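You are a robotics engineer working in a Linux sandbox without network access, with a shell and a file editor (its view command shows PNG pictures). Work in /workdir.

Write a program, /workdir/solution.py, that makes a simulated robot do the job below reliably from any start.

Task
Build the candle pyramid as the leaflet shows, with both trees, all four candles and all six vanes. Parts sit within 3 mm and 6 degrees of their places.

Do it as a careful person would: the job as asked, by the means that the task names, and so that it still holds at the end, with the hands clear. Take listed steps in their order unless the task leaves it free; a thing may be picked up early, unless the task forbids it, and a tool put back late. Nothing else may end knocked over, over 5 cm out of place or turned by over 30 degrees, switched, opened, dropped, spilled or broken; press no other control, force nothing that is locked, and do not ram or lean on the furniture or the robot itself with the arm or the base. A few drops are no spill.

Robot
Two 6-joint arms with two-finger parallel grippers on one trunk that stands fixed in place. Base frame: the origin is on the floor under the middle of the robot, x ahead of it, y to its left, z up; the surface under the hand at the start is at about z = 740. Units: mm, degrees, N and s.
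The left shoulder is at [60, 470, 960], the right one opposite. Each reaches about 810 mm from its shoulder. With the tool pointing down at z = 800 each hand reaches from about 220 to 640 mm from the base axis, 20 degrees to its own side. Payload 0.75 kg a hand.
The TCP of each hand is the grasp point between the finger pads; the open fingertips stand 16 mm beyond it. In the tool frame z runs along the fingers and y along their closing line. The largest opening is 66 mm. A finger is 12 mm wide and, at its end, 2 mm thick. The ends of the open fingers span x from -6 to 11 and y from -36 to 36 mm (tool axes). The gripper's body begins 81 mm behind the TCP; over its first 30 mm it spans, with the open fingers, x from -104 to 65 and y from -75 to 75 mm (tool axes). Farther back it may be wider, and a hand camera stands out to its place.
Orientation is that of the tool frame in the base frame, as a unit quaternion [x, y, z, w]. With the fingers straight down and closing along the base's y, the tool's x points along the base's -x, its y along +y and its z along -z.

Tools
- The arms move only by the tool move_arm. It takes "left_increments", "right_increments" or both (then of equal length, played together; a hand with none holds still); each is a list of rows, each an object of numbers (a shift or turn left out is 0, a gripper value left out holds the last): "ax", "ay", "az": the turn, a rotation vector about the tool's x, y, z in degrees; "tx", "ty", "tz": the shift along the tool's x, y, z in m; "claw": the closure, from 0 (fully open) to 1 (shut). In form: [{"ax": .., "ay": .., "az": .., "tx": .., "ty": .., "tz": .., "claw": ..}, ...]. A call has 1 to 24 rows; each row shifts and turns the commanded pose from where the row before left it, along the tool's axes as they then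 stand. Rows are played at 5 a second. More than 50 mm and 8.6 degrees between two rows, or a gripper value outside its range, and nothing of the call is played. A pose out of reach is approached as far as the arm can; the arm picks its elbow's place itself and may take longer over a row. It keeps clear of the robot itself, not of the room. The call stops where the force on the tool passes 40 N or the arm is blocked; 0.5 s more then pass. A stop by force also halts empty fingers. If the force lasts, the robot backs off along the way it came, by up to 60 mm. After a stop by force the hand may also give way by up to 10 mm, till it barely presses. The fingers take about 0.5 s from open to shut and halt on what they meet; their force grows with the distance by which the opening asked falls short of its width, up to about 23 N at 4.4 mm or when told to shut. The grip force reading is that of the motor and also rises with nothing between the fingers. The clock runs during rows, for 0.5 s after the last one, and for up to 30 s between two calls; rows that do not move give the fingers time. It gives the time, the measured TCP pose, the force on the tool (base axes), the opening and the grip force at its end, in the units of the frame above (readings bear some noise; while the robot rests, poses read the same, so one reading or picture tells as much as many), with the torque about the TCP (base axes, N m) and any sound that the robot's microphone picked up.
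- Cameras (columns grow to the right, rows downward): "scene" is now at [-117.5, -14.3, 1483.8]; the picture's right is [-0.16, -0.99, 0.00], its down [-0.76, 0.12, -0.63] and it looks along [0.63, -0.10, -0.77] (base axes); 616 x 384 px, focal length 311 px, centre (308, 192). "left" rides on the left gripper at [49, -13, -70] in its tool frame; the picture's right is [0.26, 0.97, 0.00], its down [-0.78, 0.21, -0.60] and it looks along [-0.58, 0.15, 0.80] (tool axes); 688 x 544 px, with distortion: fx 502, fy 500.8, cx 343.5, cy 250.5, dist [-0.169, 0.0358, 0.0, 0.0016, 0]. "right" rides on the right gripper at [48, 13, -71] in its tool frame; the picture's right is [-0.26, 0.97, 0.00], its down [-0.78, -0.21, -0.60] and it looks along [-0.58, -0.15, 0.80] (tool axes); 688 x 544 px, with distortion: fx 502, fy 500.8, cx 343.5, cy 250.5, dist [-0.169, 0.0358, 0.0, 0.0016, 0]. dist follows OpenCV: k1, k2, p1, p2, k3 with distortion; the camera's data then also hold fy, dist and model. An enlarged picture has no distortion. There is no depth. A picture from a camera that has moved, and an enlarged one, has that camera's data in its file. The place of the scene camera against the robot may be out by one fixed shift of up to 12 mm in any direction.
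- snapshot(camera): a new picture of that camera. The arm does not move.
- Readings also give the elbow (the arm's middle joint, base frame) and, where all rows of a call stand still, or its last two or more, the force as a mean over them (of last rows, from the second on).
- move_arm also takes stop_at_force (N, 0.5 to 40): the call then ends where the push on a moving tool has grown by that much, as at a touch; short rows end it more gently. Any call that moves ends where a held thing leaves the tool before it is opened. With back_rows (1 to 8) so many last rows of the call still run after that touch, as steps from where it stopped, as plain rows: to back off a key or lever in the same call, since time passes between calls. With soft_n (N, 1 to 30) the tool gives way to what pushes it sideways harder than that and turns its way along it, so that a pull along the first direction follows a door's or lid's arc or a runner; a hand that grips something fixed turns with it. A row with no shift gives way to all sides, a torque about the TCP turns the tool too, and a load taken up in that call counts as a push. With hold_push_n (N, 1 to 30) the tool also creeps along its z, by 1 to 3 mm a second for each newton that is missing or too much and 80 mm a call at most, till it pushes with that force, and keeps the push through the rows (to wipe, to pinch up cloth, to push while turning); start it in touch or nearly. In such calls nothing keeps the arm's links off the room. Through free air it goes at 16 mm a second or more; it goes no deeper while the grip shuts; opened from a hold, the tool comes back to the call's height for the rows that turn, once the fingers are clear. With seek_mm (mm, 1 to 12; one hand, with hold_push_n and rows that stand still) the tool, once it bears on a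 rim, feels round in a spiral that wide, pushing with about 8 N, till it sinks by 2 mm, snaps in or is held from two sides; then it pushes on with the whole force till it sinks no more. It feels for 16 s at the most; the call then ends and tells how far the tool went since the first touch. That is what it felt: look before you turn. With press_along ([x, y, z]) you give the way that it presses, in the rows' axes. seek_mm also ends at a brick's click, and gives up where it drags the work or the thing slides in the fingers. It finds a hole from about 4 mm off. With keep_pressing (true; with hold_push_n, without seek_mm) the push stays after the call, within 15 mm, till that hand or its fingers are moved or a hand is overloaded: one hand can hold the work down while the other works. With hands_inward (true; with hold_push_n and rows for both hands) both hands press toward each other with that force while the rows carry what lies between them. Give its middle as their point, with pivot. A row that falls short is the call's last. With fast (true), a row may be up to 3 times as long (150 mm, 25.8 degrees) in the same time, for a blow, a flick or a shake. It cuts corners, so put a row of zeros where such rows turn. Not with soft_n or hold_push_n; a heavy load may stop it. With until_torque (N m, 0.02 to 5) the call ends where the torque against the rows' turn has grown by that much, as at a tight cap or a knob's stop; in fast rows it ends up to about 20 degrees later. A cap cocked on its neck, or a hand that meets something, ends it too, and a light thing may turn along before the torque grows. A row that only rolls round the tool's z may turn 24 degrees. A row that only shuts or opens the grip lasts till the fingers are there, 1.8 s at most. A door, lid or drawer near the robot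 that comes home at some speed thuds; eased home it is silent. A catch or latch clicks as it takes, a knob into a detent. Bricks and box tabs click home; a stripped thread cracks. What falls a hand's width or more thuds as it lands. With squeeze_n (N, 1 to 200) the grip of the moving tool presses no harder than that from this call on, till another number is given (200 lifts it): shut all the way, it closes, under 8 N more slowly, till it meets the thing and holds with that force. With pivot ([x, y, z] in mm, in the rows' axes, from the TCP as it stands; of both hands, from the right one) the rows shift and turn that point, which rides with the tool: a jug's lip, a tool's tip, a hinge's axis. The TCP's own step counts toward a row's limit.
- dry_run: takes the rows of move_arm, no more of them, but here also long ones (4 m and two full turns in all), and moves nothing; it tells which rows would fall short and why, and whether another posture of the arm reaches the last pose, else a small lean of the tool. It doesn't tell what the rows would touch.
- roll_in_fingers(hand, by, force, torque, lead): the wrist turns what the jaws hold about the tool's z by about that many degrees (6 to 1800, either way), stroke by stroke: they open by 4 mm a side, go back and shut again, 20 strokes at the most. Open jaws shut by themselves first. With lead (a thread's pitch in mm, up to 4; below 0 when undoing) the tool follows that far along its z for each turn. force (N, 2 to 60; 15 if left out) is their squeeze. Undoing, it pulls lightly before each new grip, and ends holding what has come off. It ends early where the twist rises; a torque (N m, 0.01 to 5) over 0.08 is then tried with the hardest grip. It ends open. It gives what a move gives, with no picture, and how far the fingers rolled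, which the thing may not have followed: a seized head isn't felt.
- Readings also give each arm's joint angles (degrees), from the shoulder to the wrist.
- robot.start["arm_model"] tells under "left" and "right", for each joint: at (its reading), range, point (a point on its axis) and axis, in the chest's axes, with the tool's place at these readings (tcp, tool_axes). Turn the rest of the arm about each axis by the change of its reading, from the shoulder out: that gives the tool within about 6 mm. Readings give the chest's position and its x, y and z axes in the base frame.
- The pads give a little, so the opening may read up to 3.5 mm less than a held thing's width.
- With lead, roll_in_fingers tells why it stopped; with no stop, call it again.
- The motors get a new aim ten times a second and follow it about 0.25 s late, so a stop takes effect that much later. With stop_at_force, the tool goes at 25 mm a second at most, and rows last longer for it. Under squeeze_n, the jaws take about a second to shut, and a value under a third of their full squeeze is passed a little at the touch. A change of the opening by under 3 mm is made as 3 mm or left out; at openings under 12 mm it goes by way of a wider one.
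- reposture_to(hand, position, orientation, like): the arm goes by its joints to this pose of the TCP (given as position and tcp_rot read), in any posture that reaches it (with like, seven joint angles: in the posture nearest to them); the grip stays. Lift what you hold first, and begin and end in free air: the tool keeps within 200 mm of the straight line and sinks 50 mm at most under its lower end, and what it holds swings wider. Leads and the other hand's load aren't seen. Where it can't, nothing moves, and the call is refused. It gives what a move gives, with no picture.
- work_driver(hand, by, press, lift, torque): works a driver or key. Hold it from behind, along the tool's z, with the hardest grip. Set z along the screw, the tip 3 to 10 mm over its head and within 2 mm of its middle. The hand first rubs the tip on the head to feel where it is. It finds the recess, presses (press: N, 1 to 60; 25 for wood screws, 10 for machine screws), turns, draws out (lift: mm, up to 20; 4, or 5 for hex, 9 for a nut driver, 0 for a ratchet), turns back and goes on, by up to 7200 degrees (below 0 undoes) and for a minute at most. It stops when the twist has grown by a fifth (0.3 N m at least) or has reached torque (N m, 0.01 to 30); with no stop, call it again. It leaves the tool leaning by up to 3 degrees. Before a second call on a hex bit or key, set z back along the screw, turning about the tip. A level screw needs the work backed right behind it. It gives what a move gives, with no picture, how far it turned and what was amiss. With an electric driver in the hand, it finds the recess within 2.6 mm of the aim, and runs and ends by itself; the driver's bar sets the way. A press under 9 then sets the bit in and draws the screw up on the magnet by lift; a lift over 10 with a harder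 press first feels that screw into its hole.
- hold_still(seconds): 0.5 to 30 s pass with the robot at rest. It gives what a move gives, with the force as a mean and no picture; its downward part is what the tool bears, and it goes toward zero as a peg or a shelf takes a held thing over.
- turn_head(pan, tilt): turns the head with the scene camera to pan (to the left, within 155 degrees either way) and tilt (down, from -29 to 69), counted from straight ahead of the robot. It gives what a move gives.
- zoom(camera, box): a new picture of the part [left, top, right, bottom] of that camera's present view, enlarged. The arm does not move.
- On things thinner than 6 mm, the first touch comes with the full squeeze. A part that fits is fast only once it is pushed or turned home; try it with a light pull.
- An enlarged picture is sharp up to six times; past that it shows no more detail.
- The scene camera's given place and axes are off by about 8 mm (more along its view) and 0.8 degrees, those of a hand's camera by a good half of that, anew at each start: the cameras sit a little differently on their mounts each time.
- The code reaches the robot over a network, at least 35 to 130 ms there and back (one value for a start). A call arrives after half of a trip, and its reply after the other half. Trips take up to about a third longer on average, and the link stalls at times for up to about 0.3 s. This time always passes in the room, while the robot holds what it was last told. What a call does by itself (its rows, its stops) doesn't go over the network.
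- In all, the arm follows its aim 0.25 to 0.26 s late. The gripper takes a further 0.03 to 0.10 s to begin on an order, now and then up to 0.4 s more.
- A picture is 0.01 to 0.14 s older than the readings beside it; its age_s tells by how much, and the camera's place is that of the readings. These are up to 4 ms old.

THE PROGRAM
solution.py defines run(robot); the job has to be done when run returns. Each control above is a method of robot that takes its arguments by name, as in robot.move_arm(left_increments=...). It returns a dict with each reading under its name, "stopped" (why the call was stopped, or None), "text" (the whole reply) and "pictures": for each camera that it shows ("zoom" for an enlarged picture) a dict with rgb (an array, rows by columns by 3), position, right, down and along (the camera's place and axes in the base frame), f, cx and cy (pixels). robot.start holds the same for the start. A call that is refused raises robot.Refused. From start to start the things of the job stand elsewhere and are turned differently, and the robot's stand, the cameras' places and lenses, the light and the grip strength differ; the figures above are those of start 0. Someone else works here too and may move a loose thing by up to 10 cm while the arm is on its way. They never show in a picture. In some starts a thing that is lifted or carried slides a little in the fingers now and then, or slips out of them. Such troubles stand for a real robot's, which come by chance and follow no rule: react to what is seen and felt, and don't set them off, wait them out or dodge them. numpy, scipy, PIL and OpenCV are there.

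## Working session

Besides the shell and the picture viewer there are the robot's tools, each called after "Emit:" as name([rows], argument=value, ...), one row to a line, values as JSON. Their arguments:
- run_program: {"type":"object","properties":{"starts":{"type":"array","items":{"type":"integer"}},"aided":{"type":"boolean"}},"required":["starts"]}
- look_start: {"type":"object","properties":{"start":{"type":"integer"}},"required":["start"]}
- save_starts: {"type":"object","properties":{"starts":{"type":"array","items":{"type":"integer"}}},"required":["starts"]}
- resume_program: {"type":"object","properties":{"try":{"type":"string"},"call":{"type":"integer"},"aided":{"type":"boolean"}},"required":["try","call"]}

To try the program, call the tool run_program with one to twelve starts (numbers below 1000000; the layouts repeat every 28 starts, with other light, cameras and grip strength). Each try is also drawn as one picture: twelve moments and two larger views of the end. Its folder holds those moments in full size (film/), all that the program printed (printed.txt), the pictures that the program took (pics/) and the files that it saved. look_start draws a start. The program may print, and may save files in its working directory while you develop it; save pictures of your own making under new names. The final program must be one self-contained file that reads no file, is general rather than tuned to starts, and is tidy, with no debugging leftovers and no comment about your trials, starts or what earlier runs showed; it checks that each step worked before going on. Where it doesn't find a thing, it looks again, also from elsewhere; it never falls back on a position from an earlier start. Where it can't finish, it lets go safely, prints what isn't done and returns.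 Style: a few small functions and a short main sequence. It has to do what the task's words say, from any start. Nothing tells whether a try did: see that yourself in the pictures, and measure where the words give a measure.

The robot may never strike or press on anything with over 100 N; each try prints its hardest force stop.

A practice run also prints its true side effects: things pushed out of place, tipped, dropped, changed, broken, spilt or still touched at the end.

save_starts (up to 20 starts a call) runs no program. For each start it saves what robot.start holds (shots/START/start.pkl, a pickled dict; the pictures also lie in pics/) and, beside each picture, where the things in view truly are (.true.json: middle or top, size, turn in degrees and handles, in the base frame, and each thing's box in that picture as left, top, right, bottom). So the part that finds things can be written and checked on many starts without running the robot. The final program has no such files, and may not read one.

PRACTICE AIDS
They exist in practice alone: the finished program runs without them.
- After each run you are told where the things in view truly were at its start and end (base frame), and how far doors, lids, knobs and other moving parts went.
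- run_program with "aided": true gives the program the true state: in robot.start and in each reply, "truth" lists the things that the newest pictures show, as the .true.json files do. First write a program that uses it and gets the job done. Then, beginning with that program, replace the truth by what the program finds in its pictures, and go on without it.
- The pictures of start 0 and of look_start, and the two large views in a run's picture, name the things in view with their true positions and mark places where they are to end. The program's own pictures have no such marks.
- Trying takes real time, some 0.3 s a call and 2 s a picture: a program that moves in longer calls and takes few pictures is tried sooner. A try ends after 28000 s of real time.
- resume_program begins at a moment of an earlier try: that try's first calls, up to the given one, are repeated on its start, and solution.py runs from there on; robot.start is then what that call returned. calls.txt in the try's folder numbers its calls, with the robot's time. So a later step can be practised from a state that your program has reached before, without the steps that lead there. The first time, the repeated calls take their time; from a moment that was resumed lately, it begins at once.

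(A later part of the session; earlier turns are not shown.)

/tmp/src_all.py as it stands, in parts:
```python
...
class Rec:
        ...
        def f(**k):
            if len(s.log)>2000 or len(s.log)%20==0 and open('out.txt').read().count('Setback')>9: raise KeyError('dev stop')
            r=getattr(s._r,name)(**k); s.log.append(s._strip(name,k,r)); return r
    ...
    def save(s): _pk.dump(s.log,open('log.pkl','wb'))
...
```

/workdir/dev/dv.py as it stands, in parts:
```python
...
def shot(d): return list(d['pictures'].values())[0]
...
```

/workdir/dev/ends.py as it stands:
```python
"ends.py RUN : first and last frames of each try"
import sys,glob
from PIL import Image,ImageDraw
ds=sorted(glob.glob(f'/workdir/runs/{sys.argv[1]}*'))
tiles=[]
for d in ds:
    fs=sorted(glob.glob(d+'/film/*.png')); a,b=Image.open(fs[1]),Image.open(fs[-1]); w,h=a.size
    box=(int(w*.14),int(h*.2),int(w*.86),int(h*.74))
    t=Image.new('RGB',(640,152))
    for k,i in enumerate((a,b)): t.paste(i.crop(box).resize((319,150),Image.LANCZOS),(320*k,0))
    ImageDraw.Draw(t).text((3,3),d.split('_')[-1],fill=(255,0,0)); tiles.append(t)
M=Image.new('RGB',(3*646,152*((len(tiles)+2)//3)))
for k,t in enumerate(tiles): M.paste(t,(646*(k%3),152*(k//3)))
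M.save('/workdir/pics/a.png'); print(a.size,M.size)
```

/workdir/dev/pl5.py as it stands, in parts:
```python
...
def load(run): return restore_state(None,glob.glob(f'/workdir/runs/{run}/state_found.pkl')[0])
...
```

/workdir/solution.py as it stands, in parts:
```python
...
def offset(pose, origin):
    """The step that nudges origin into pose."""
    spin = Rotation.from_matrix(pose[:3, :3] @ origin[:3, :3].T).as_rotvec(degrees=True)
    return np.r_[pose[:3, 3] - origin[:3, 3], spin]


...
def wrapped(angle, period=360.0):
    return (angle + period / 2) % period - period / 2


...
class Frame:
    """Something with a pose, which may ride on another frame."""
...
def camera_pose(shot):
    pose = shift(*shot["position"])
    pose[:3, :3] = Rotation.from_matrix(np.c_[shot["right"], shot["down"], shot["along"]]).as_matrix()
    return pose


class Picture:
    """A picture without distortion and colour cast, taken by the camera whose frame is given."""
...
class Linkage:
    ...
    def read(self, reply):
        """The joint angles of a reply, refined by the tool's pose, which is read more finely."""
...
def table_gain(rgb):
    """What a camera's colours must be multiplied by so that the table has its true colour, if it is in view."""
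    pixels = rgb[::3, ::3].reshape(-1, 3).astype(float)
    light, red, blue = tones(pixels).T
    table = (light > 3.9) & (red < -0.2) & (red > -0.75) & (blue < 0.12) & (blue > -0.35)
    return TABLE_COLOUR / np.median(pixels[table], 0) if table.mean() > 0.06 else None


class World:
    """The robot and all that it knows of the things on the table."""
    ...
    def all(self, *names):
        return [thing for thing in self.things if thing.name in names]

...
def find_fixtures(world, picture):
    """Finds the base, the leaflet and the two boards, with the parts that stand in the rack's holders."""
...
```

Emit:
run_program(starts=[164,165,166,167,168,169,174,180,186,187,190,191])

```text
start 164: the program ran to its end; ended at 1967 s after 1128 calls; force stops 0; side effects: none; picture: runs/050_start164/film.png
truly, at the start (base frame, mm): pyramid base middle [378.0, -166.0, 760.0], turned -95.0 degrees; slim candle middle [278.0, -384.0, 783.0], turned -88.0 degrees; slim candle middle [280.0, -450.0, 783.0], turned -88.0 degrees; slim candle middle [283.0, -516.0, 783.0], turned -88.0 degrees; slim candle middle [285.0, -582.0, 783.0], turned -88.0 degrees; turntable middle [444.0, -410.0, 771.0], turned -88.0 degrees; little fir tree middle [628.0, -509.0, 772.0], turned -86.0 degrees; little fir tree middle [337.0, -527.0, 780.0], turned 57.0 degrees; turned post middle [452.0, -503.0, 806.0], turned -88.0 degrees; turned post middle [454.0, -551.0, 806.0], turned -88.0 degrees; cross beam middle [568.0, -609.0, 754.0], turned -148.0 degrees; centre shaft middle [456.0, -599.0, 810.0], turned -88.0 degrees; fan hub middle [362.0, -647.0, 770.0], turned -69.0 degrees; fan vane middle [275.0, 187.0, 762.0], turned -76.0 degrees; fan vane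 middle [620.0, 31.0, 750.0], turned -1.0 degrees; fan vane middle [399.0, 50.0, 753.0], turned -83.0 degrees
truly, at the end (base frame, mm): pyramid base middle [379.0, -165.0, 760.0], turned -95.0 degrees; slim candle middle [443.0, -242.0, 796.0], turned -95.0 degrees; slim candle middle [302.0, -229.0, 796.0], turned 174.0 degrees; slim candle middle [456.0, -101.0, 796.0], turned -65.0 degrees; slim candle middle [315.0, -88.0, 796.0], turned 174.0 degrees; turntable middle [379.0, -165.0, 784.0], turned -97.0 degrees; little fir tree middle [346.0, -161.0, 800.0], turned -53.0 degrees; turned post middle [386.0, -91.0, 816.0], turned 86.0 degrees; turned post middle [372.0, -240.0, 816.0], turned 85.0 degrees; cross beam middle [379.0, -166.0, 864.0], turned -95.0 degrees; fan hub middle [379.0, -167.0, 914.0], turned 71.0 degrees; fan vane middle [359.0, -231.0, 911.0], turned -107.0 degrees; fan vane middle [334.0, -116.0, 911.0], turned 133.0 degrees; fan vane middle [403.0, -103.0, 911.0], turned 69.0 degrees; fan vane middle [445.0, -153.0, 911.0], turned 12.0 degrees; fan vane middle [313.0, -180.0, 911.0], turned -168.0 degrees
The pyramid is built.

start 165: the program ran to its end; ended at 2062 s after 1169 calls; force stops 0; side effects: none; picture: runs/050_start165/film.png
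truly, at the start (base frame, mm): pyramid base middle [418.0, 0.0, 760.0], turned -90.0 degrees; slim candle middle [298.0, -205.0, 783.0], turned -90.0 degrees; slim candle middle [298.0, -271.0, 783.0], turned -90.0 degrees; slim candle middle [298.0, -337.0, 783.0], turned -90.0 degrees; slim candle middle [298.0, -403.0, 783.0], turned -90.0 degrees; turntable middle [482.0, -209.0, 771.0], turned -75.0 degrees; little fir tree middle [601.0, -83.0, 772.0], turned 111.0 degrees; little fir tree middle [236.0, -112.0, 772.0], turned -25.0 degrees; turned post middle [468.0, -330.0, 806.0], turned -90.0 degrees; turned post middle [468.0, -378.0, 806.0], turned -90.0 degrees; cross beam middle [558.0, -433.0, 754.0], turned 49.0 degrees; centre shaft middle [468.0, -426.0, 810.0], turned -90.0 degrees; fan hub middle [395.0, -516.0, 765.0], turned 12.0 degrees; fan vane middle [297.0, 475.0, 755.0], turned 111.0 degrees; fan vane middle [409.0, 176.0, 754.0], turned -6.0 degrees; fan vane middle [308.0, 201.0, 762.0], turned 75.0 degrees
truly, at the end (base frame, mm): pyramid base middle [418.0, 0.0, 760.0], turned -90.0 degrees; slim candle middle [348.0, 71.0, 796.0], turned -180.0 degrees; slim candle middle [348.0, -70.0, 796.0], turned 150.0 degrees; slim candle middle [489.0, -70.0, 796.0], turned 90.0 degrees; slim candle middle [489.0, 71.0, 796.0], turned 75.0 degrees; turntable middle [419.0, 0.0, 784.0], turned -93.0 degrees; little fir tree middle [453.0, -2.0, 800.0], turned 54.0 degrees; little fir tree middle [385.0, 2.0, 800.0], turned 154.0 degrees; turned post middle [419.0, -75.0, 816.0], turned 90.0 degrees; turned post middle [419.0, 75.0, 816.0], turned 31.0 degrees; cross beam middle [419.0, 0.0, 864.0], turned -90.0 degrees; centre shaft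 middle [419.0, 0.0, 848.0], turned -39.0 degrees; fan hub middle [419.0, -1.0, 914.0], turned 34.0 degrees; fan vane middle [364.0, -40.0, 911.0], turned -144.0 degrees; fan vane middle [416.0, 67.0, 911.0], turned 92.0 degrees; fan vane middle [423.0, -68.0, 911.0], turned -86.0 degrees
Setback: the vane is no longer where it was
The pyramid is built.

start 166: the program ran to its end; ended at 2041 s after 1224 calls; force stops 0; side effects: none; picture: runs/050_start166/film.png
truly, at the start (base frame, mm): pyramid base middle [491.0, 34.0, 760.0], turned -96.0 degrees; slim candle middle [340.0, -160.0, 783.0], turned -89.0 degrees; slim candle middle [341.0, -226.0, 783.0], turned -89.0 degrees; slim candle middle [342.0, -292.0, 783.0], turned -89.0 degrees; slim candle middle [344.0, -358.0, 783.0], turned -89.0 degrees; turntable middle [505.0, -188.0, 771.0], turned -89.0 degrees; little fir tree middle [309.0, 177.0, 772.0], turned -67.0 degrees; little fir tree middle [318.0, -57.0, 772.0], turned -50.0 degrees; turned post middle [512.0, -281.0, 806.0], turned -89.0 degrees; turned post middle [513.0, -329.0, 806.0], turned -89.0 degrees; cross beam middle [673.0, -148.0, 746.0], turned 92.0 degrees; centre shaft middle [514.0, -377.0, 810.0], turned -89.0 degrees; fan hub middle [582.0, -420.0, 770.0], turned -17.0 degrees; fan vane middle [328.0, 525.0, 757.0], turned -104.0 degrees; fan vane middle [394.0, 367.0, 768.0], turned -2.0 degrees; fan vane middle [413.0, 250.0, 755.0], turned 92.0 degrees
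truly, at the end (base frame, mm): pyramid base middle [492.0, 35.0, 760.0], turned -96.0 degrees; slim candle middle [414.0, -28.0, 796.0], turned -126.0 degrees; slim candle middle [554.0, -43.0, 796.0], turned 7.0 degrees; slim candle middle [429.0, 113.0, 796.0], turned -156.0 degrees; slim candle middle [570.0, 97.0, 796.0], turned 83.0 degrees; turntable middle [492.0, 35.0, 784.0], turned 84.0 degrees; little fir tree middle [458.0, 38.0, 800.0], turned -108.0 degrees; little fir tree middle [526.0, 31.0, 800.0], turned -56.0 degrees; turned post middle [500.0, 109.0, 816.0], turned -6.0 degrees; turned post middle [483.0, -40.0, 816.0], turned 84.0 degrees; cross beam middle [492.0, 35.0, 864.0], turned 84.0 degrees; centre shaft middle [491.0, 34.0, 848.0], turned -112.0 degrees; fan hub middle [491.0, 34.0, 914.0], turned 32.0 degrees; fan vane middle [433.0, -1.0, 911.0], turned -149.0 degrees; fan vane middle [551.0, 3.0, 911.0], turned -28.0 degrees; fan vane middle [549.0, 68.0, 911.0], turned 30.0 degrees
The pyramid is built.

start 167: the program ran to its end; ended at 2205 s after 1297 calls; force stops 0; side effects: none; picture: runs/050_start167/film.png
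truly, at the start (base frame, mm): pyramid base middle [434.0, 49.0, 760.0], turned -87.0 degrees; slim candle middle [298.0, -155.0, 783.0], turned -90.0 degrees; slim candle middle [298.0, -221.0, 783.0], turned -90.0 degrees; slim candle middle [298.0, -287.0, 783.0], turned -90.0 degrees; slim candle middle [298.0, -353.0, 783.0], turned -90.0 degrees; turntable middle [463.0, -187.0, 771.0], turned -90.0 degrees; little fir tree middle [238.0, -130.0, 772.0], turned -48.0 degrees; little fir tree middle [515.0, -399.0, 780.0], turned 57.0 degrees; turned post middle [468.0, -280.0, 806.0], turned -90.0 degrees; turned post middle [468.0, -328.0, 806.0], turned -90.0 degrees; cross beam middle [634.0, -171.0, 746.0], turned 98.0 degrees; centre shaft middle [468.0, -376.0, 810.0], turned -90.0 degrees; fan hub middle [370.0, -371.0, 773.0], turned -49.0 degrees; fan vane middle [275.0, 503.0, 752.0], turned 80.0 degrees; fan vane middle [393.0, 266.0, 757.0], turned 171.0 degrees; fan vane middle [244.0, 187.0, 752.0], turned -109.0 degrees
truly, at the end (base frame, mm): pyramid base middle [434.0, 49.0, 760.0], turned -86.0 degrees; slim candle middle [368.0, -26.0, 796.0], turned -115.0 degrees; slim candle middle [509.0, -17.0, 796.0], turned -11.0 degrees; slim candle middle [359.0, 115.0, 796.0], turned 48.0 degrees; slim candle middle [500.0, 124.0, 796.0], turned -163.0 degrees; turntable middle [434.0, 49.0, 784.0], turned 93.0 degrees; little fir tree middle [401.0, 47.0, 800.0], turned -147.0 degrees; little fir tree middle [469.0, 51.0, 800.0], turned 90.0 degrees; turned post middle [429.0, 124.0, 816.0], turned -11.0 degrees; turned post middle [439.0, -26.0, 816.0], turned 168.0 degrees; cross beam middle [434.0, 48.0, 864.0], turned 94.0 degrees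; centre shaft middle [435.0, 49.0, 848.0], turned 107.0 degrees; fan hub middle [435.0, 48.0, 914.0], turned -161.0 degrees; fan vane middle [384.0, 93.0, 911.0], turned 138.0 degrees; fan vane middle [448.0, 114.0, 912.0], turned 78.0 degrees; fan vane middle [499.0, 69.0, 911.0], turned 17.0 degrees
Setback: the hub is no longer where it was
The pyramid is built.

start 168: the program ran to its end; ended at 1954 s after 1123 calls; force stops 0; side effects: none; picture: runs/050_start168/film.png
truly, at the start (base frame, mm): pyramid base middle [495.0, -122.0, 760.0], turned -89.0 degrees; slim candle middle [375.0, -328.0, 783.0], turned -93.0 degrees; slim candle middle [371.0, -394.0, 783.0], turned -93.0 degrees; slim candle middle [368.0, -460.0, 783.0], turned -93.0 degrees; slim candle middle [364.0, -526.0, 783.0], turned -93.0 degrees; turntable middle [520.0, -340.0, 771.0], turned 6.0 degrees; little fir tree middle [303.0, -178.0, 772.0], turned 135.0 degrees; little fir tree middle [293.0, -443.0, 772.0], turned -58.0 degrees; turned post middle [538.0, -462.0, 806.0], turned -93.0 degrees; turned post middle [536.0, -510.0, 806.0], turned -93.0 degrees; cross beam middle [669.0, -483.0, 759.0], turned 57.0 degrees; centre shaft middle [533.0, -558.0, 810.0], turned -93.0 degrees; fan hub middle [443.0, -556.0, 773.0], turned 35.0 degrees; fan vane middle [429.0, 410.0, 752.0], turned 110.0 degrees; fan vane middle [340.0, 248.0, 753.0], turned 1.0 degrees; fan vane middle [403.0, 95.0, 756.0], turned -151.0 degrees
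truly, at the end (base frame, mm): pyramid base middle [496.0, -121.0, 760.0], turned -89.0 degrees; slim candle middle [424.0, -51.0, 796.0], turned 136.0 degrees; slim candle middle [426.0, -193.0, 796.0], turned 62.0 degrees; slim candle middle [568.0, -191.0, 796.0], turned 106.0 degrees; slim candle middle [566.0, -50.0, 796.0], turned -92.0 degrees; turntable middle [495.0, -122.0, 784.0], turned 90.0 degrees; little fir tree middle [462.0, -122.0, 800.0], turned 169.0 degrees; little fir tree middle [530.0, -121.0, 800.0], turned -177.0 degrees; turned post middle [495.0, -46.0, 816.0], turned -165.0 degrees; turned post middle [497.0, -196.0, 816.0], turned 90.0 degrees; cross beam middle [495.0, -121.0, 864.0], turned 91.0 degrees; centre shaft middle [496.0, -121.0, 848.0], turned 80.0 degrees; fan hub middle [495.0, -120.0, 914.0], turned -25.0 degrees; fan vane middle [489.0, -53.0, 910.0], turned 95.0 degrees; fan vane middle [501.0, -188.0, 912.0], turned -86.0 degrees; fan vane middle [439.0, -158.0, 911.0], turned -147.0 degrees
The pyramid is built.

start 169: the program ran to its end; ended at 2749 s after 1494 calls; force stops 0; side effects: none; picture: runs/050_start169/film.png
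truly, at the start (base frame, mm): pyramid base middle [518.0, -45.0, 760.0], turned 91.0 degrees; slim candle middle [348.0, -255.0, 783.0], turned -90.0 degrees; slim candle middle [348.0, -321.0, 783.0], turned -90.0 degrees; slim candle middle [348.0, -387.0, 783.0], turned -90.0 degrees; slim candle middle [348.0, -453.0, 783.0], turned -90.0 degrees; turntable middle [517.0, -267.0, 771.0], turned -177.0 degrees; little fir tree middle [557.0, -489.0, 780.0], turned -28.0 degrees; little fir tree middle [418.0, -566.0, 772.0], turned -9.0 degrees; turned post middle [518.0, -380.0, 806.0], turned -90.0 degrees; turned post middle [518.0, -428.0, 806.0], turned -90.0 degrees; cross beam middle [704.0, -378.0, 746.0], turned -108.0 degrees; centre shaft middle [518.0, -476.0, 810.0], turned -90.0 degrees; fan hub middle [445.0, -452.0, 773.0], turned -5.0 degrees; fan vane middle [339.0, 392.0, 755.0], turned -103.0 degrees; fan vane middle [414.0, 321.0, 768.0], turned -3.0 degrees; fan vane middle [470.0, 161.0, 756.0], turned 74.0 degrees
truly, at the end (base frame, mm): pyramid base middle [519.0, -45.0, 760.0], turned 91.0 degrees; slim candle middle [448.0, 25.0, 796.0], turned 15.0 degrees; slim candle middle [450.0, -117.0, 796.0], turned 13.0 degrees; slim candle middle [591.0, -115.0, 796.0], turned 31.0 degrees; slim candle middle [589.0, 26.0, 796.0], turned -120.0 degrees; turntable middle [519.0, -45.0, 784.0], turned -92.0 degrees; little fir tree middle [554.0, -47.0, 800.0], turned -133.0 degrees; little fir tree middle [486.0, -44.0, 800.0], turned 96.0 degrees; turned post middle [520.0, -120.0, 816.0], turned 91.0 degrees; turned post middle [518.0, 30.0, 816.0], turned -119.0 degrees; cross beam middle [520.0, -45.0, 864.0], turned -89.0 degrees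; centre shaft middle [520.0, -45.0, 848.0], turned 35.0 degrees; fan hub middle [521.0, -45.0, 914.0], turned -17.0 degrees; fan vane middle [456.0, -26.0, 912.0], turned 164.0 degrees; fan vane middle [570.0, 1.0, 910.0], turned 43.0 degrees; fan vane middle [537.0, -110.0, 911.0], turned -75.0 degrees
The pyramid is built.

start 174: the program ran to its end; ended at 2010 s after 1156 calls; force stops 0; side effects: none; picture: runs/050_start174/film.png
truly, at the start (base frame, mm): pyramid base middle [432.0, -137.0, 760.0], turned 87.0 degrees; slim candle middle [240.0, -376.0, 783.0], turned -89.0 degrees; slim candle middle [241.0, -442.0, 783.0], turned -89.0 degrees; slim candle middle [242.0, -508.0, 783.0], turned -89.0 degrees; slim candle middle [243.0, -574.0, 783.0], turned -89.0 degrees; turntable middle [402.0, -389.0, 771.0], turned -14.0 degrees; little fir tree middle [611.0, -414.0, 772.0], turned 152.0 degrees; little fir tree middle [228.0, -94.0, 772.0], turned 167.0 degrees; turned post middle [412.0, -498.0, 806.0], turned -89.0 degrees; turned post middle [412.0, -546.0, 806.0], turned -89.0 degrees; cross beam middle [365.0, -631.0, 750.0], turned 0.0 degrees; centre shaft middle [413.0, -594.0, 810.0], turned -89.0 degrees; fan hub middle [627.0, -540.0, 765.0], turned -39.0 degrees; fan vane middle [242.0, 215.0, 752.0], turned 137.0 degrees; fan vane middle [351.0, 392.0, 752.0], turned 146.0 degrees; fan vane middle [262.0, 93.0, 765.0], turned 164.0 degrees
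truly, at the end (base frame, mm): pyramid base middle [433.0, -136.0, 760.0], turned 87.0 degrees; slim candle middle [358.0, -203.0, 796.0], turned 162.0 degrees; slim candle middle [508.0, -70.0, 796.0], turned -153.0 degrees; slim candle middle [366.0, -62.0, 796.0], turned -168.0 degrees; slim candle middle [499.0, -211.0, 796.0], turned -109.0 degrees; turntable middle [433.0, -136.0, 784.0], turned 88.0 degrees; little fir tree middle [399.0, -135.0, 800.0], turned -111.0 degrees; little fir tree middle [467.0, -137.0, 800.0], turned -30.0 degrees; turned post middle [437.0, -62.0, 816.0], turned 85.0 degrees; turned post middle [428.0, -211.0, 816.0], turned 87.0 degrees; cross beam middle [433.0, -137.0, 864.0], turned 87.0 degrees; centre shaft middle [433.0, -137.0, 848.0], turned -169.0 degrees; fan hub middle [433.0, -137.0, 914.0], turned 12.0 degrees; fan vane middle [367.0, -153.0, 911.0], turned -167.0 degrees; fan vane middle [498.0, -122.0, 911.0], turned 14.0 degrees; fan vane middle [455.0, -74.0, 912.0], turned 70.0 degrees
The pyramid is built.

start 180: the program ran to its end; ended at 1975 s after 1167 calls; force stops 0; side effects: none; picture: runs/050_start180/film.png
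truly, at the start (base frame, mm): pyramid base middle [493.0, -51.0, 760.0], turned -173.0 degrees; slim candle middle [348.0, -255.0, 783.0], turned -90.0 degrees; slim candle middle [348.0, -321.0, 783.0], turned -90.0 degrees; slim candle middle [348.0, -387.0, 783.0], turned -90.0 degrees; slim candle middle [348.0, -453.0, 783.0], turned -90.0 degrees; turntable middle [513.0, -287.0, 771.0], turned -90.0 degrees; little fir tree middle [685.0, -255.0, 772.0], turned 128.0 degrees; little fir tree middle [440.0, -475.0, 780.0], turned -93.0 degrees; turned post middle [518.0, -380.0, 806.0], turned -90.0 degrees; turned post middle [518.0, -428.0, 806.0], turned -90.0 degrees; cross beam middle [671.0, -431.0, 752.0], turned -163.0 degrees; centre shaft middle [518.0, -476.0, 810.0], turned -90.0 degrees; fan hub middle [333.0, -573.0, 765.0], turned 129.0 degrees; fan vane middle [399.0, 354.0, 753.0], turned 60.0 degrees; fan vane middle [510.0, 436.0, 752.0], turned 77.0 degrees; fan vane middle [398.0, 161.0, 768.0], turned 1.0 degrees
truly, at the end (base frame, mm): pyramid base middle [494.0, -50.0, 760.0], turned -173.0 degrees; slim candle middle [573.0, -112.0, 796.0], turned 37.0 degrees; slim candle middle [432.0, -129.0, 796.0], turned 111.0 degrees; slim candle middle [415.0, 11.0, 796.0], turned -23.0 degrees; slim candle middle [555.0, 29.0, 796.0], turned -157.0 degrees; turntable middle [494.0, -51.0, 784.0], turned 8.0 degrees; little fir tree middle [489.0, -17.0, 800.0], turned -168.0 degrees; little fir tree middle [498.0, -84.0, 800.0], turned -90.0 degrees; turned post middle [419.0, -60.0, 816.0], turned 8.0 degrees; turned post middle [568.0, -41.0, 816.0], turned -36.0 degrees; cross beam middle [494.0, -51.0, 864.0], turned -173.0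 degrees; centre shaft middle [494.0, -51.0, 848.0], turned 101.0 degrees; fan hub middle [495.0, -51.0, 914.0], turned -157.0 degrees; fan vane middle [550.0, -91.0, 910.0], turned -35.0 degrees; fan vane middle [441.0, -11.0, 912.0], turned 143.0 degrees; fan vane middle [433.0, -77.0, 911.0], turned -157.0 degrees
Setback: the right arm was stopped: stopped in row 9 (right hand): the held thing left the tool; the commanded pose is now the measured one
The pyramid is built.

start 186: the program ran to its end; ended at 2157 s after 1250 calls; force stops 0; side effects: none; picture: runs/050_start186/film.png
truly, at the start (base frame, mm): pyramid base middle [518.0, -100.0, 760.0], turned -90.0 degrees; slim candle middle [424.0, -312.0, 783.0], turned -83.0 degrees; slim candle middle [432.0, -377.0, 783.0], turned -83.0 degrees; slim candle middle [440.0, -443.0, 783.0], turned -83.0 degrees; slim candle middle [448.0, -508.0, 783.0], turned -83.0 degrees; turntable middle [592.0, -324.0, 771.0], turned -83.0 degrees; little fir tree middle [466.0, -337.0, 780.0], turned -65.0 degrees; little fir tree middle [347.0, -264.0, 772.0], turned 44.0 degrees; turned post middle [608.0, -415.0, 806.0], turned -83.0 degrees; turned post middle [614.0, -463.0, 806.0], turned -83.0 degrees; cross beam middle [765.0, -438.0, 751.0], turned 74.0 degrees; centre shaft middle [619.0, -511.0, 810.0], turned -83.0 degrees; fan hub middle [544.0, -498.0, 773.0], turned 167.0 degrees; fan vane middle [496.0, 333.0, 768.0], turned -8.0 degrees; fan vane middle [484.0, 249.0, 768.0], turned -8.0 degrees; fan vane middle [453.0, 152.0, 757.0], turned 100.0 degrees
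truly, at the end (base frame, mm): pyramid base middle [519.0, -100.0, 760.0], turned -90.0 degrees; slim candle middle [448.0, -29.0, 796.0], turned -180.0 degrees; slim candle middle [448.0, -170.0, 796.0], turned -179.0 degrees; slim candle middle [590.0, -170.0, 796.0], turned 45.0 degrees; slim candle middle [589.0, -29.0, 796.0], turned -74.0 degrees; turntable middle [519.0, -100.0, 784.0], turned -93.0 degrees; little fir tree middle [553.0, -102.0, 800.0], turned -29.0 degrees; little fir tree middle [485.0, -98.0, 800.0], turned -32.0 degrees; turned post middle [519.0, -175.0, 816.0], turned 120.0 degrees; turned post middle [519.0, -25.0, 816.0], turned -123.0 degrees; cross beam middle [519.0, -100.0, 864.0], turned 90.0 degrees; centre shaft middle [519.0, -100.0, 848.0], turned 65.0 degrees; fan hub middle [518.0, -100.0, 914.0], turned -22.0 degrees; fan vane middle [528.0, -167.0, 911.0], turned -81.0 degrees; fan vane middle [455.0, -75.0, 910.0], turned 159.0 degrees; fan vane middle [581.0, -124.0, 912.0], turned -21.0 degrees
The pyramid is built.

start 187: the program ran to its end; ended at 2320 s after 1302 calls; force stops 0; side effects: none; picture: runs/050_start187/film.png
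truly, at the start (base frame, mm): pyramid base middle [519.0, -8.0, 760.0], turned 2.0 degrees; slim candle middle [360.0, -189.0, 783.0], turned -92.0 degrees; slim candle middle [358.0, -255.0, 783.0], turned -92.0 degrees; slim candle middle [357.0, -321.0, 783.0], turned -92.0 degrees; slim candle middle [355.0, -387.0, 783.0], turned -92.0 degrees; turntable middle [524.0, -225.0, 771.0], turned -92.0 degrees; little fir tree middle [301.0, -337.0, 772.0], turned 122.0 degrees; little fir tree middle [403.0, -484.0, 772.0], turned 152.0 degrees; turned post middle [527.0, -318.0, 806.0], turned -92.0 degrees; turned post middle [525.0, -366.0, 806.0], turned -92.0 degrees; cross beam middle [673.0, -304.0, 757.0], turned -55.0 degrees; centre shaft middle [524.0, -414.0, 810.0], turned -92.0 degrees; fan hub middle [586.0, -435.0, 773.0], turned 174.0 degrees; fan vane middle [294.0, 484.0, 758.0], turned 47.0 degrees; fan vane middle [590.0, 495.0, 752.0], turned -10.0 degrees; fan vane middle [382.0, 277.0, 760.0], turned 169.0 degrees
truly, at the end (base frame, mm): pyramid base middle [520.0, -7.0, 760.0], turned 2.0 degrees; slim candle middle [451.0, -80.0, 796.0], turned -28.0 degrees; slim candle middle [593.0, -76.0, 796.0], turned -148.0 degrees; slim candle middle [447.0, 61.0, 796.0], turned -27.0 degrees; slim candle middle [588.0, 65.0, 796.0], turned -87.0 degrees; turntable middle [520.0, -7.0, 784.0], turned 4.0 degrees; little fir tree middle [517.0, 27.0, 800.0], turned -68.0 degrees; little fir tree middle [522.0, -41.0, 800.0], turned -79.0 degrees; turned post middle [445.0, -10.0, 816.0], turned 62.0 degrees; turned post middle [595.0, -5.0, 816.0], turned 16.0 degrees; cross beam middle [520.0, -8.0, 864.0], turned -178.0 degrees; fan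 hub middle [521.0, -9.0, 914.0], turned 150.0 degrees; fan vane middle [521.0, -76.0, 910.0], turned -89.0 degrees; fan vane middle [579.0, 25.0, 911.0], turned 31.0 degrees; fan vane middle [579.0, -42.0, 910.0], turned -30.0 degrees; fan vane middle [463.0, -44.0, 911.0], turned -148.0 degrees
The pyramid is built.

start 190: the program ran to its end; ended at 1945 s after 1161 calls; force stops 0; side effects: none; picture: runs/050_start190/film.png
truly, at the start (base frame, mm): pyramid base middle [512.0, -71.0, 760.0], turned 176.0 degrees; slim candle middle [428.0, -304.0, 783.0], turned -90.0 degrees; slim candle middle [429.0, -370.0, 783.0], turned -90.0 degrees; slim candle middle [429.0, -436.0, 783.0], turned -90.0 degrees; slim candle middle [429.0, -502.0, 783.0], turned -90.0 degrees; turntable middle [661.0, -639.0, 763.0], turned -32.0 degrees; little fir tree middle [683.0, -308.0, 780.0], turned 169.0 degrees; little fir tree middle [360.0, -296.0, 772.0], turned -168.0 degrees; turned post middle [599.0, -428.0, 806.0], turned -90.0 degrees; turned post middle [599.0, -476.0, 806.0], turned -90.0 degrees; cross beam middle [726.0, -413.0, 757.0], turned 140.0 degrees; centre shaft middle [600.0, -524.0, 810.0], turned -90.0 degrees; fan hub middle [581.0, -323.0, 773.0], turned -16.0 degrees; fan vane middle [363.0, 347.0, 748.0], turned -148.0 degrees; fan vane middle [435.0, 229.0, 761.0], turned 157.0 degrees; fan vane middle [683.0, 369.0, 752.0], turned 172.0 degrees
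truly, at the end (base frame, mm): pyramid base middle [512.0, -71.0, 760.0], turned 176.0 degrees; slim candle middle [437.0, -136.0, 796.0], turned 175.0 degrees; slim candle middle [578.0, -146.0, 796.0], turned -95.0 degrees; slim candle middle [447.0, 5.0, 796.0], turned 41.0 degrees; slim candle middle [588.0, -5.0, 796.0], turned -123.0 degrees; turntable middle [513.0, -71.0, 784.0], turned -2.0 degrees; little fir tree middle [514.0, -37.0, 800.0], turned -139.0 degrees; little fir tree middle [511.0, -105.0, 800.0], turned 112.0 degrees; turned post middle [437.0, -66.0, 816.0], turned -5.0 degrees; turned post middle [587.0, -76.0, 816.0], turned -48.0 degrees; cross beam middle [512.0, -71.0, 864.0], turned 176.0 degrees; centre shaft middle [512.0, -71.0, 848.0], turned -45.0 degrees; fan hub middle [511.0, -72.0, 914.0], turned -172.0 degrees; fan vane middle [444.0, -80.0, 909.0], turned -173.0 degrees; fan vane middle [484.0, -133.0, 910.0], turned -114.0 degrees; fan vane middle [536.0, -9.0, 912.0], turned 68.0 degrees
The pyramid is built.

start 191: the program ran to its end; ended at 2274 s after 1322 calls; force stops 0; side effects: none; picture: runs/050_start191/film.png
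truly, at the start (base frame, mm): pyramid base middle [570.0, -57.0, 760.0], turned 85.0 degrees; slim candle middle [446.0, -282.0, 783.0], turned -96.0 degrees; slim candle middle [439.0, -347.0, 783.0], turned -96.0 degrees; slim candle middle [433.0, -413.0, 783.0], turned -96.0 degrees; slim candle middle [426.0, -479.0, 783.0], turned -96.0 degrees; turntable middle [597.0, -282.0, 771.0], turned 3.0 degrees; little fir tree middle [532.0, -444.0, 780.0], turned 161.0 degrees; little fir tree middle [774.0, -249.0, 772.0], turned -54.0 degrees; turned post middle [603.0, -423.0, 806.0], turned -96.0 degrees; turned post middle [598.0, -471.0, 806.0], turned -96.0 degrees; cross beam middle [730.0, -506.0, 746.0], turned -96.0 degrees; centre shaft middle [593.0, -519.0, 810.0], turned -96.0 degrees; fan hub middle [452.0, -546.0, 770.0], turned 100.0 degrees; fan vane middle [613.0, 468.0, 752.0], turned -131.0 degrees; fan vane middle [392.0, 227.0, 752.0], turned -99.0 degrees; fan vane middle [526.0, 195.0, 760.0], turned -127.0 degrees
truly, at the end (base frame, mm): pyramid base middle [539.0, -66.0, 760.0], turned 83.0 degrees; slim candle middle [461.0, -128.0, 796.0], turned 101.0 degrees; slim candle middle [478.0, 13.0, 796.0], turned -112.0 degrees; slim candle middle [618.0, -4.0, 796.0], turned -113.0 degrees; turntable middle [540.0, -66.0, 784.0], turned 82.0 degrees; little fir tree middle [506.0, -62.0, 800.0], turned -152.0 degrees; little fir tree middle [573.0, -71.0, 800.0], turned -5.0 degrees; turned post middle [531.0, -140.0, 816.0], turned -171.0 degrees; turned post middle [548.0, 9.0, 816.0], turned -142.0 degrees; cross beam middle [539.0, -66.0, 864.0], turned -97.0 degrees; centre shaft middle [540.0, -66.0, 848.0], turned 24.0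 degrees; fan hub middle [540.0, -67.0, 914.0], turned 164.0 degrees; fan vane middle [526.0, -1.0, 911.0], turned 102.0 degrees; fan vane middle [557.0, -132.0, 911.0], turned -76.0 degrees; fan vane middle [492.0, -113.0, 912.0], turned -136.0 degrees; fan vane middle [590.0, -21.0, 910.0], turned 42.0 degrees
Setback: the vane is no longer where it was
The pyramid is built.
```

```bash
cd /workdir; python dev/ends.py 050; ls runs/050_start164 runs/050_start164/film; ls runs/050_start164/pics | tail -8; python -c "
from PIL import Image; print(Image.open('runs/050_start164/film.png').size)"; cmp solution.py runs/050_start164/solution.py && echo identical; grep -n "left the tool" runs/050_start*/calls.txt | cut -c1-220
```

```text
(640, 400) (1938, 608)
runs/050_start164:
calls.txt
film
film.png
pics
printed.txt
solution.py

runs/050_start164/film:
00_0s.png
01_46s.png
02_134s.png
03_218s.png
04_329s.png
05_583s.png
06_727s.png
07_920s.png
08_1101s.png
09_1396s.png
10_1868s.png
11_1967s.png
984_right.json
984_right.png
988_left.json
988_left.png
989_zoom.json
989_zoom.png
990_right.json
990_right.png
(1280, 1000)
identical
```

View /workdir/pics/a.png

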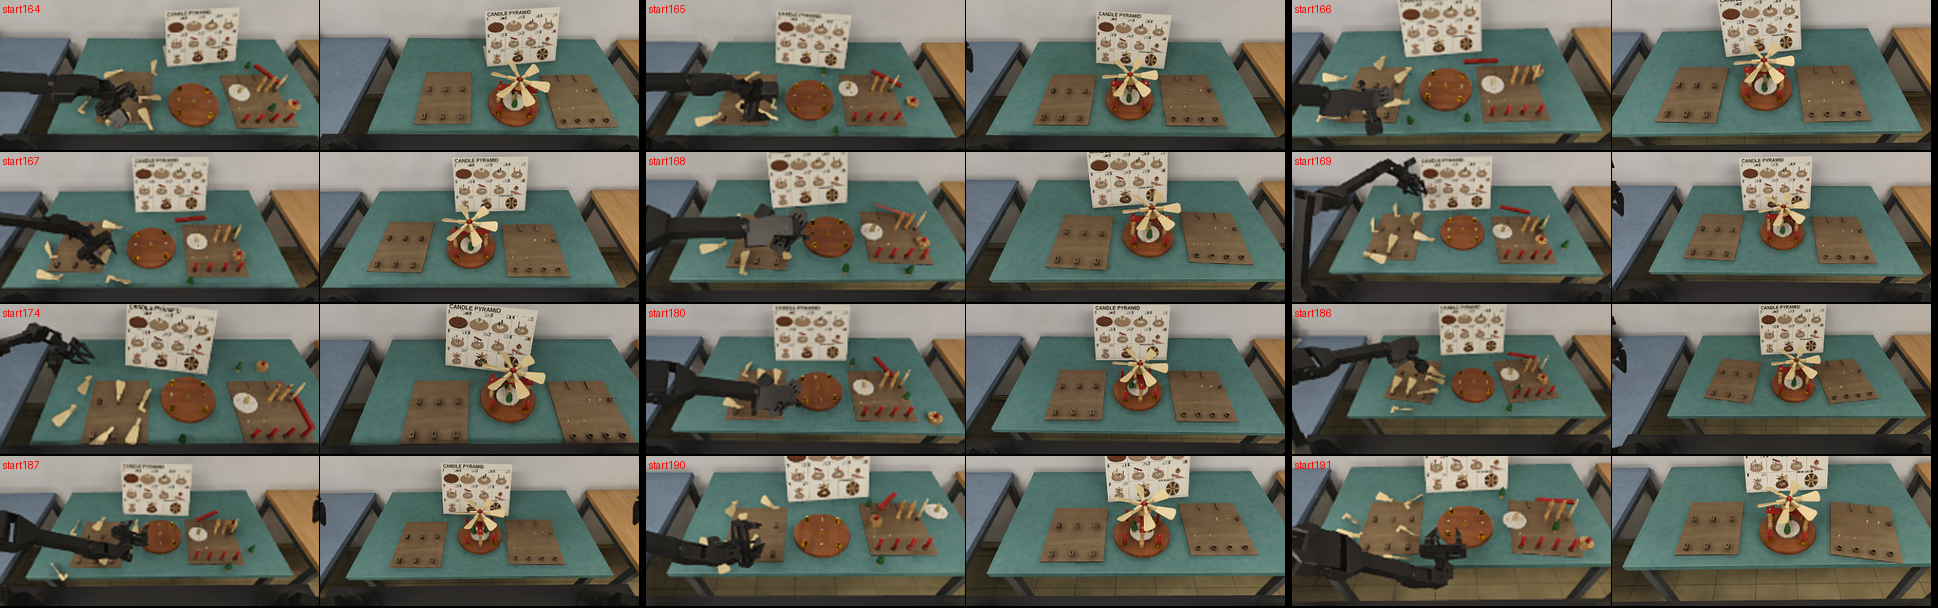

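```bash
cd /workdir; python - <<'E'
import glob,re
from PIL import Image,ImageDraw
ds=sorted(glob.glob('runs/050_*')); M=Image.new('RGB',(4*420,3*384))
for k,d in enumerate(ds):
    fs=sorted(glob.glob(d+'/pics/*_zoom.png'),key=lambda f:int(f.split('/')[-1].split('_')[0]))
    i=Image.open(fs[-1]).convert('RGB'); w,h=i.size
    i=i.resize((int(w*384/h),384)); w=i.size[0]; i=i.crop((w//2-209,0,w//2+209,382))
    ImageDraw.Draw(i).text((3,3),d[-3:]+' '+fs[-1].split('/')[-1],fill=(255,0,0)); M.paste(i,(420*(k%4),384*(k//4)))
M.save('pics/b.png')
d='runs/050_start191'; fs=sorted(glob.glob(d+'/film/*.png'))
M=Image.new('RGB',(1280,400)); M.paste(Image.open(fs[1]),(0,0)); M.paste(Image.open(fs[-1]),(640,0)); M.save('pics/c.png')
E
head -5 runs/050_start180/calls.txt | cut -c1-200; grep -n -i "stop" runs/050_start*/calls.txt | cut -c1-200 | head
```

```text
1 1.2 s turn_head
2 1.3 s snapshot
3 1.4 s snapshot
4 1.4 s snapshot
5 6.8 s move_arm
```

View /workdir/pics/b.png

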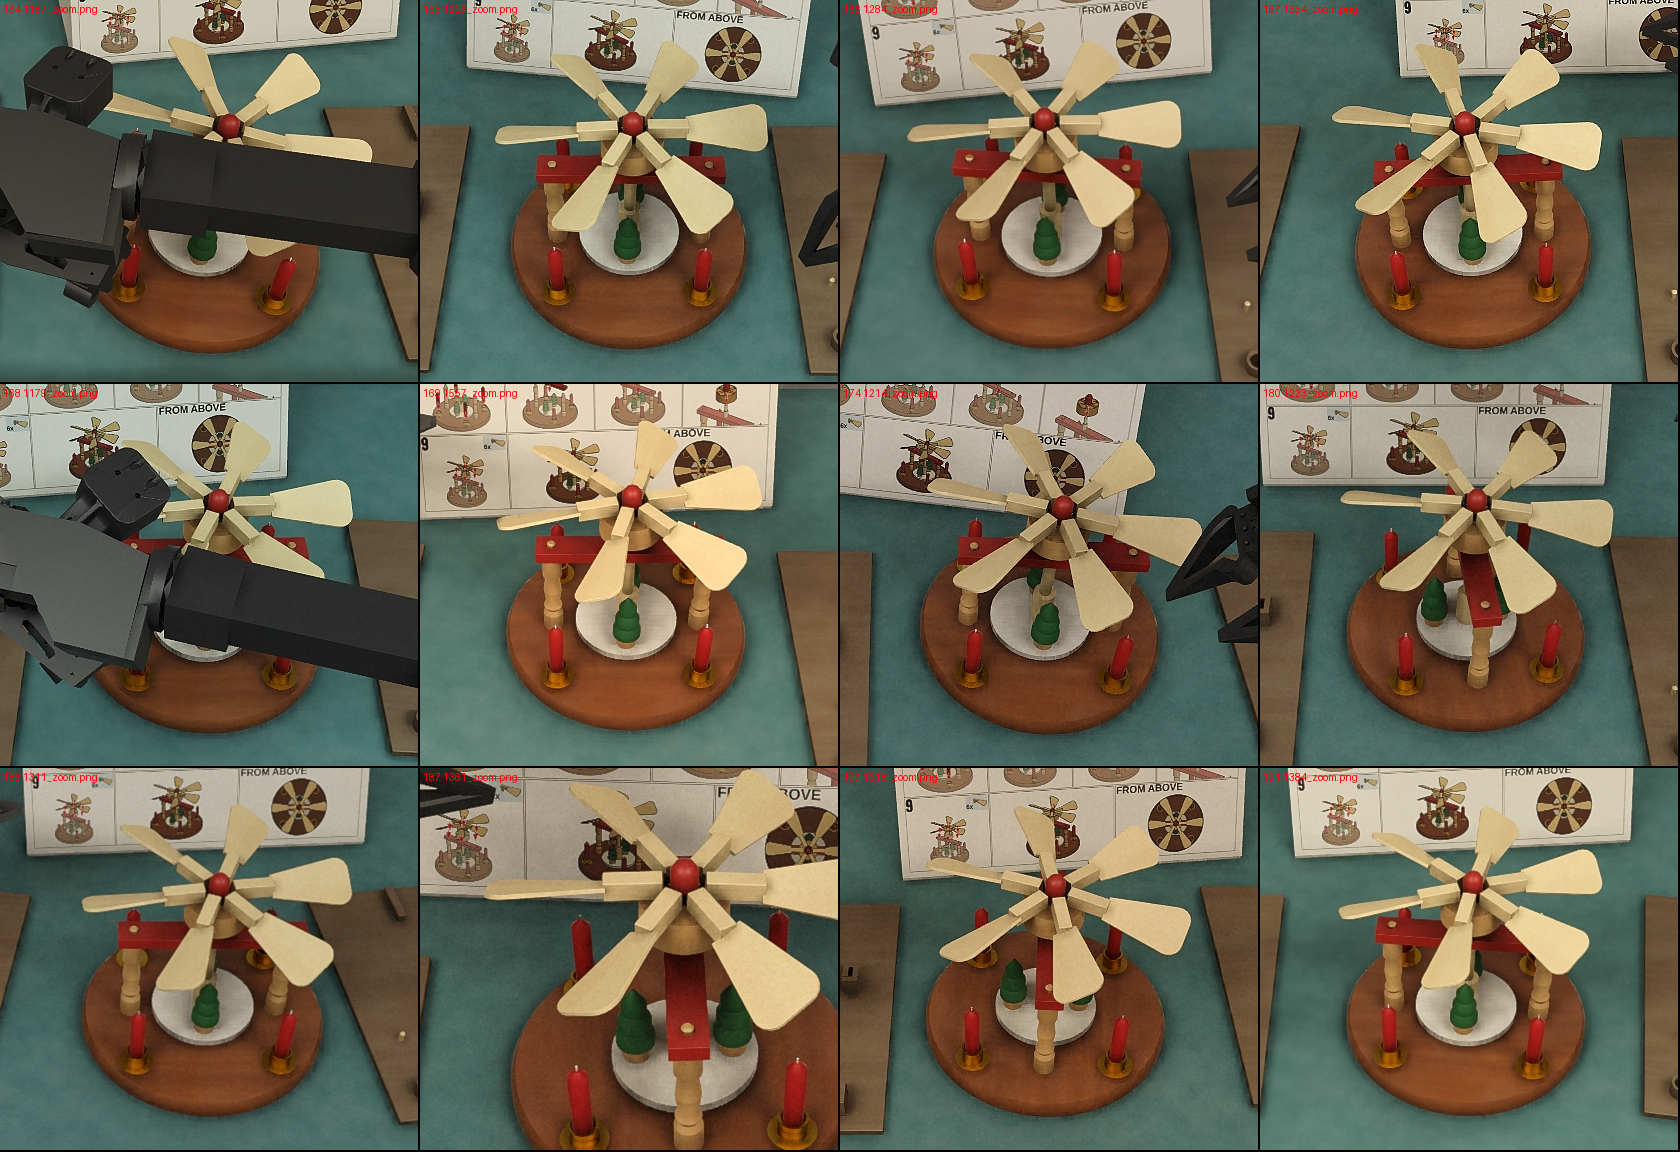

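View /workdir/pics/c.png

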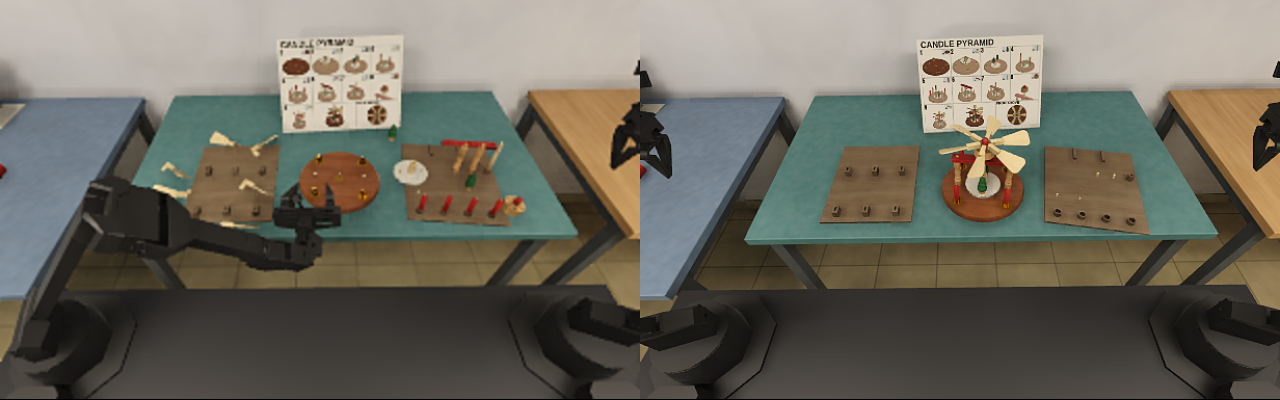

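```bash
cd /workdir/dev; cat > boards.py <<'E'
"boards.py RUN : how far boards and leaflet moved between the first scene picture and the last film frame"
import sys,glob,json
from PIL import Image
exec(open('/workdir/solution.py').read())
class W:
    add=World.add; all=World.all
for d in sorted(glob.glob(f'/workdir/runs/{sys.argv[1]}*')):
    fs=sorted(glob.glob(d+'/pics/*_scene.png'),key=lambda f:int(f.split('/')[-1].split('_')[0]))
    fs=[f for f in fs if json.load(open(f[:-3]+'json'))['along']==json.load(open(fs[-1][:-3]+'json'))['along']]
    f0=fs[1]; shot=json.load(open(f0[:-3]+'json')); res=[]
    for f in (f0,sorted(glob.glob(d+'/film/*.png'))[-1]):
        im=np.array(Image.open(f).convert('RGB').resize((616*3,384*3),Image.BICUBIC))
        s=dict(shot,rgb=im,f=shot['f']*3,cx=shot['cx']*3,cy=shot['cy']*3)
        p=Picture(s,Frame(camera_pose(s)),table_gain(im),[])
        w=W(); w.things=[]; find_fixtures(w,p)
        res.append({n:w.all(n)[0] for n in ('rack','tray','leaflet','base')})
    print(d[-3:],*[f"{n} {np.linalg.norm((res[0][n].centre-res[1][n].centre)[:2]):.0f}mm/{wrapped(offset(res[1][n].pose,res[0][n].pose)[5],180):.0f}deg" for n in ('rack','tray','leaflet')],flush=True)
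E
timeout 550 python boards.py 050 2>&1 | tail -14
cd ..; python - <<'E'
from PIL import Image
M=Image.new('RGB',(1280,800))
for k,s in enumerate((164,168)): M.paste(Image.open(f'runs/050_start{s}/film.png').crop((0,600,1280,1000)),(0,400*k))
M.save('pics/b.png')
E
```

```text
164 rack 2mm/-0deg tray 5mm/0deg leaflet 2mm/-0deg
165 rack 2mm/0deg tray 1mm/0deg leaflet 3mm/-0deg
166 rack 1mm/0deg tray 9mm/-0deg leaflet 14mm/4deg
167 rack 4mm/-0deg tray 1mm/-0deg leaflet 6mm/1deg
168 rack 2mm/-0deg tray 3mm/0deg leaflet 2mm/-0deg
169 rack 3mm/0deg tray 1mm/0deg leaflet 41mm/13deg
Traceback (most recent call last):
  File "/workdir/dev/boards.py", line 15, in <module>
    w=W(); w.things=[]; find_fixtures(w,p)
                        ~~~~~~~~~~~~~^^^^^
  File "<string>", line 1386, in find_fixtures
Trouble: the boards are not in sight
```

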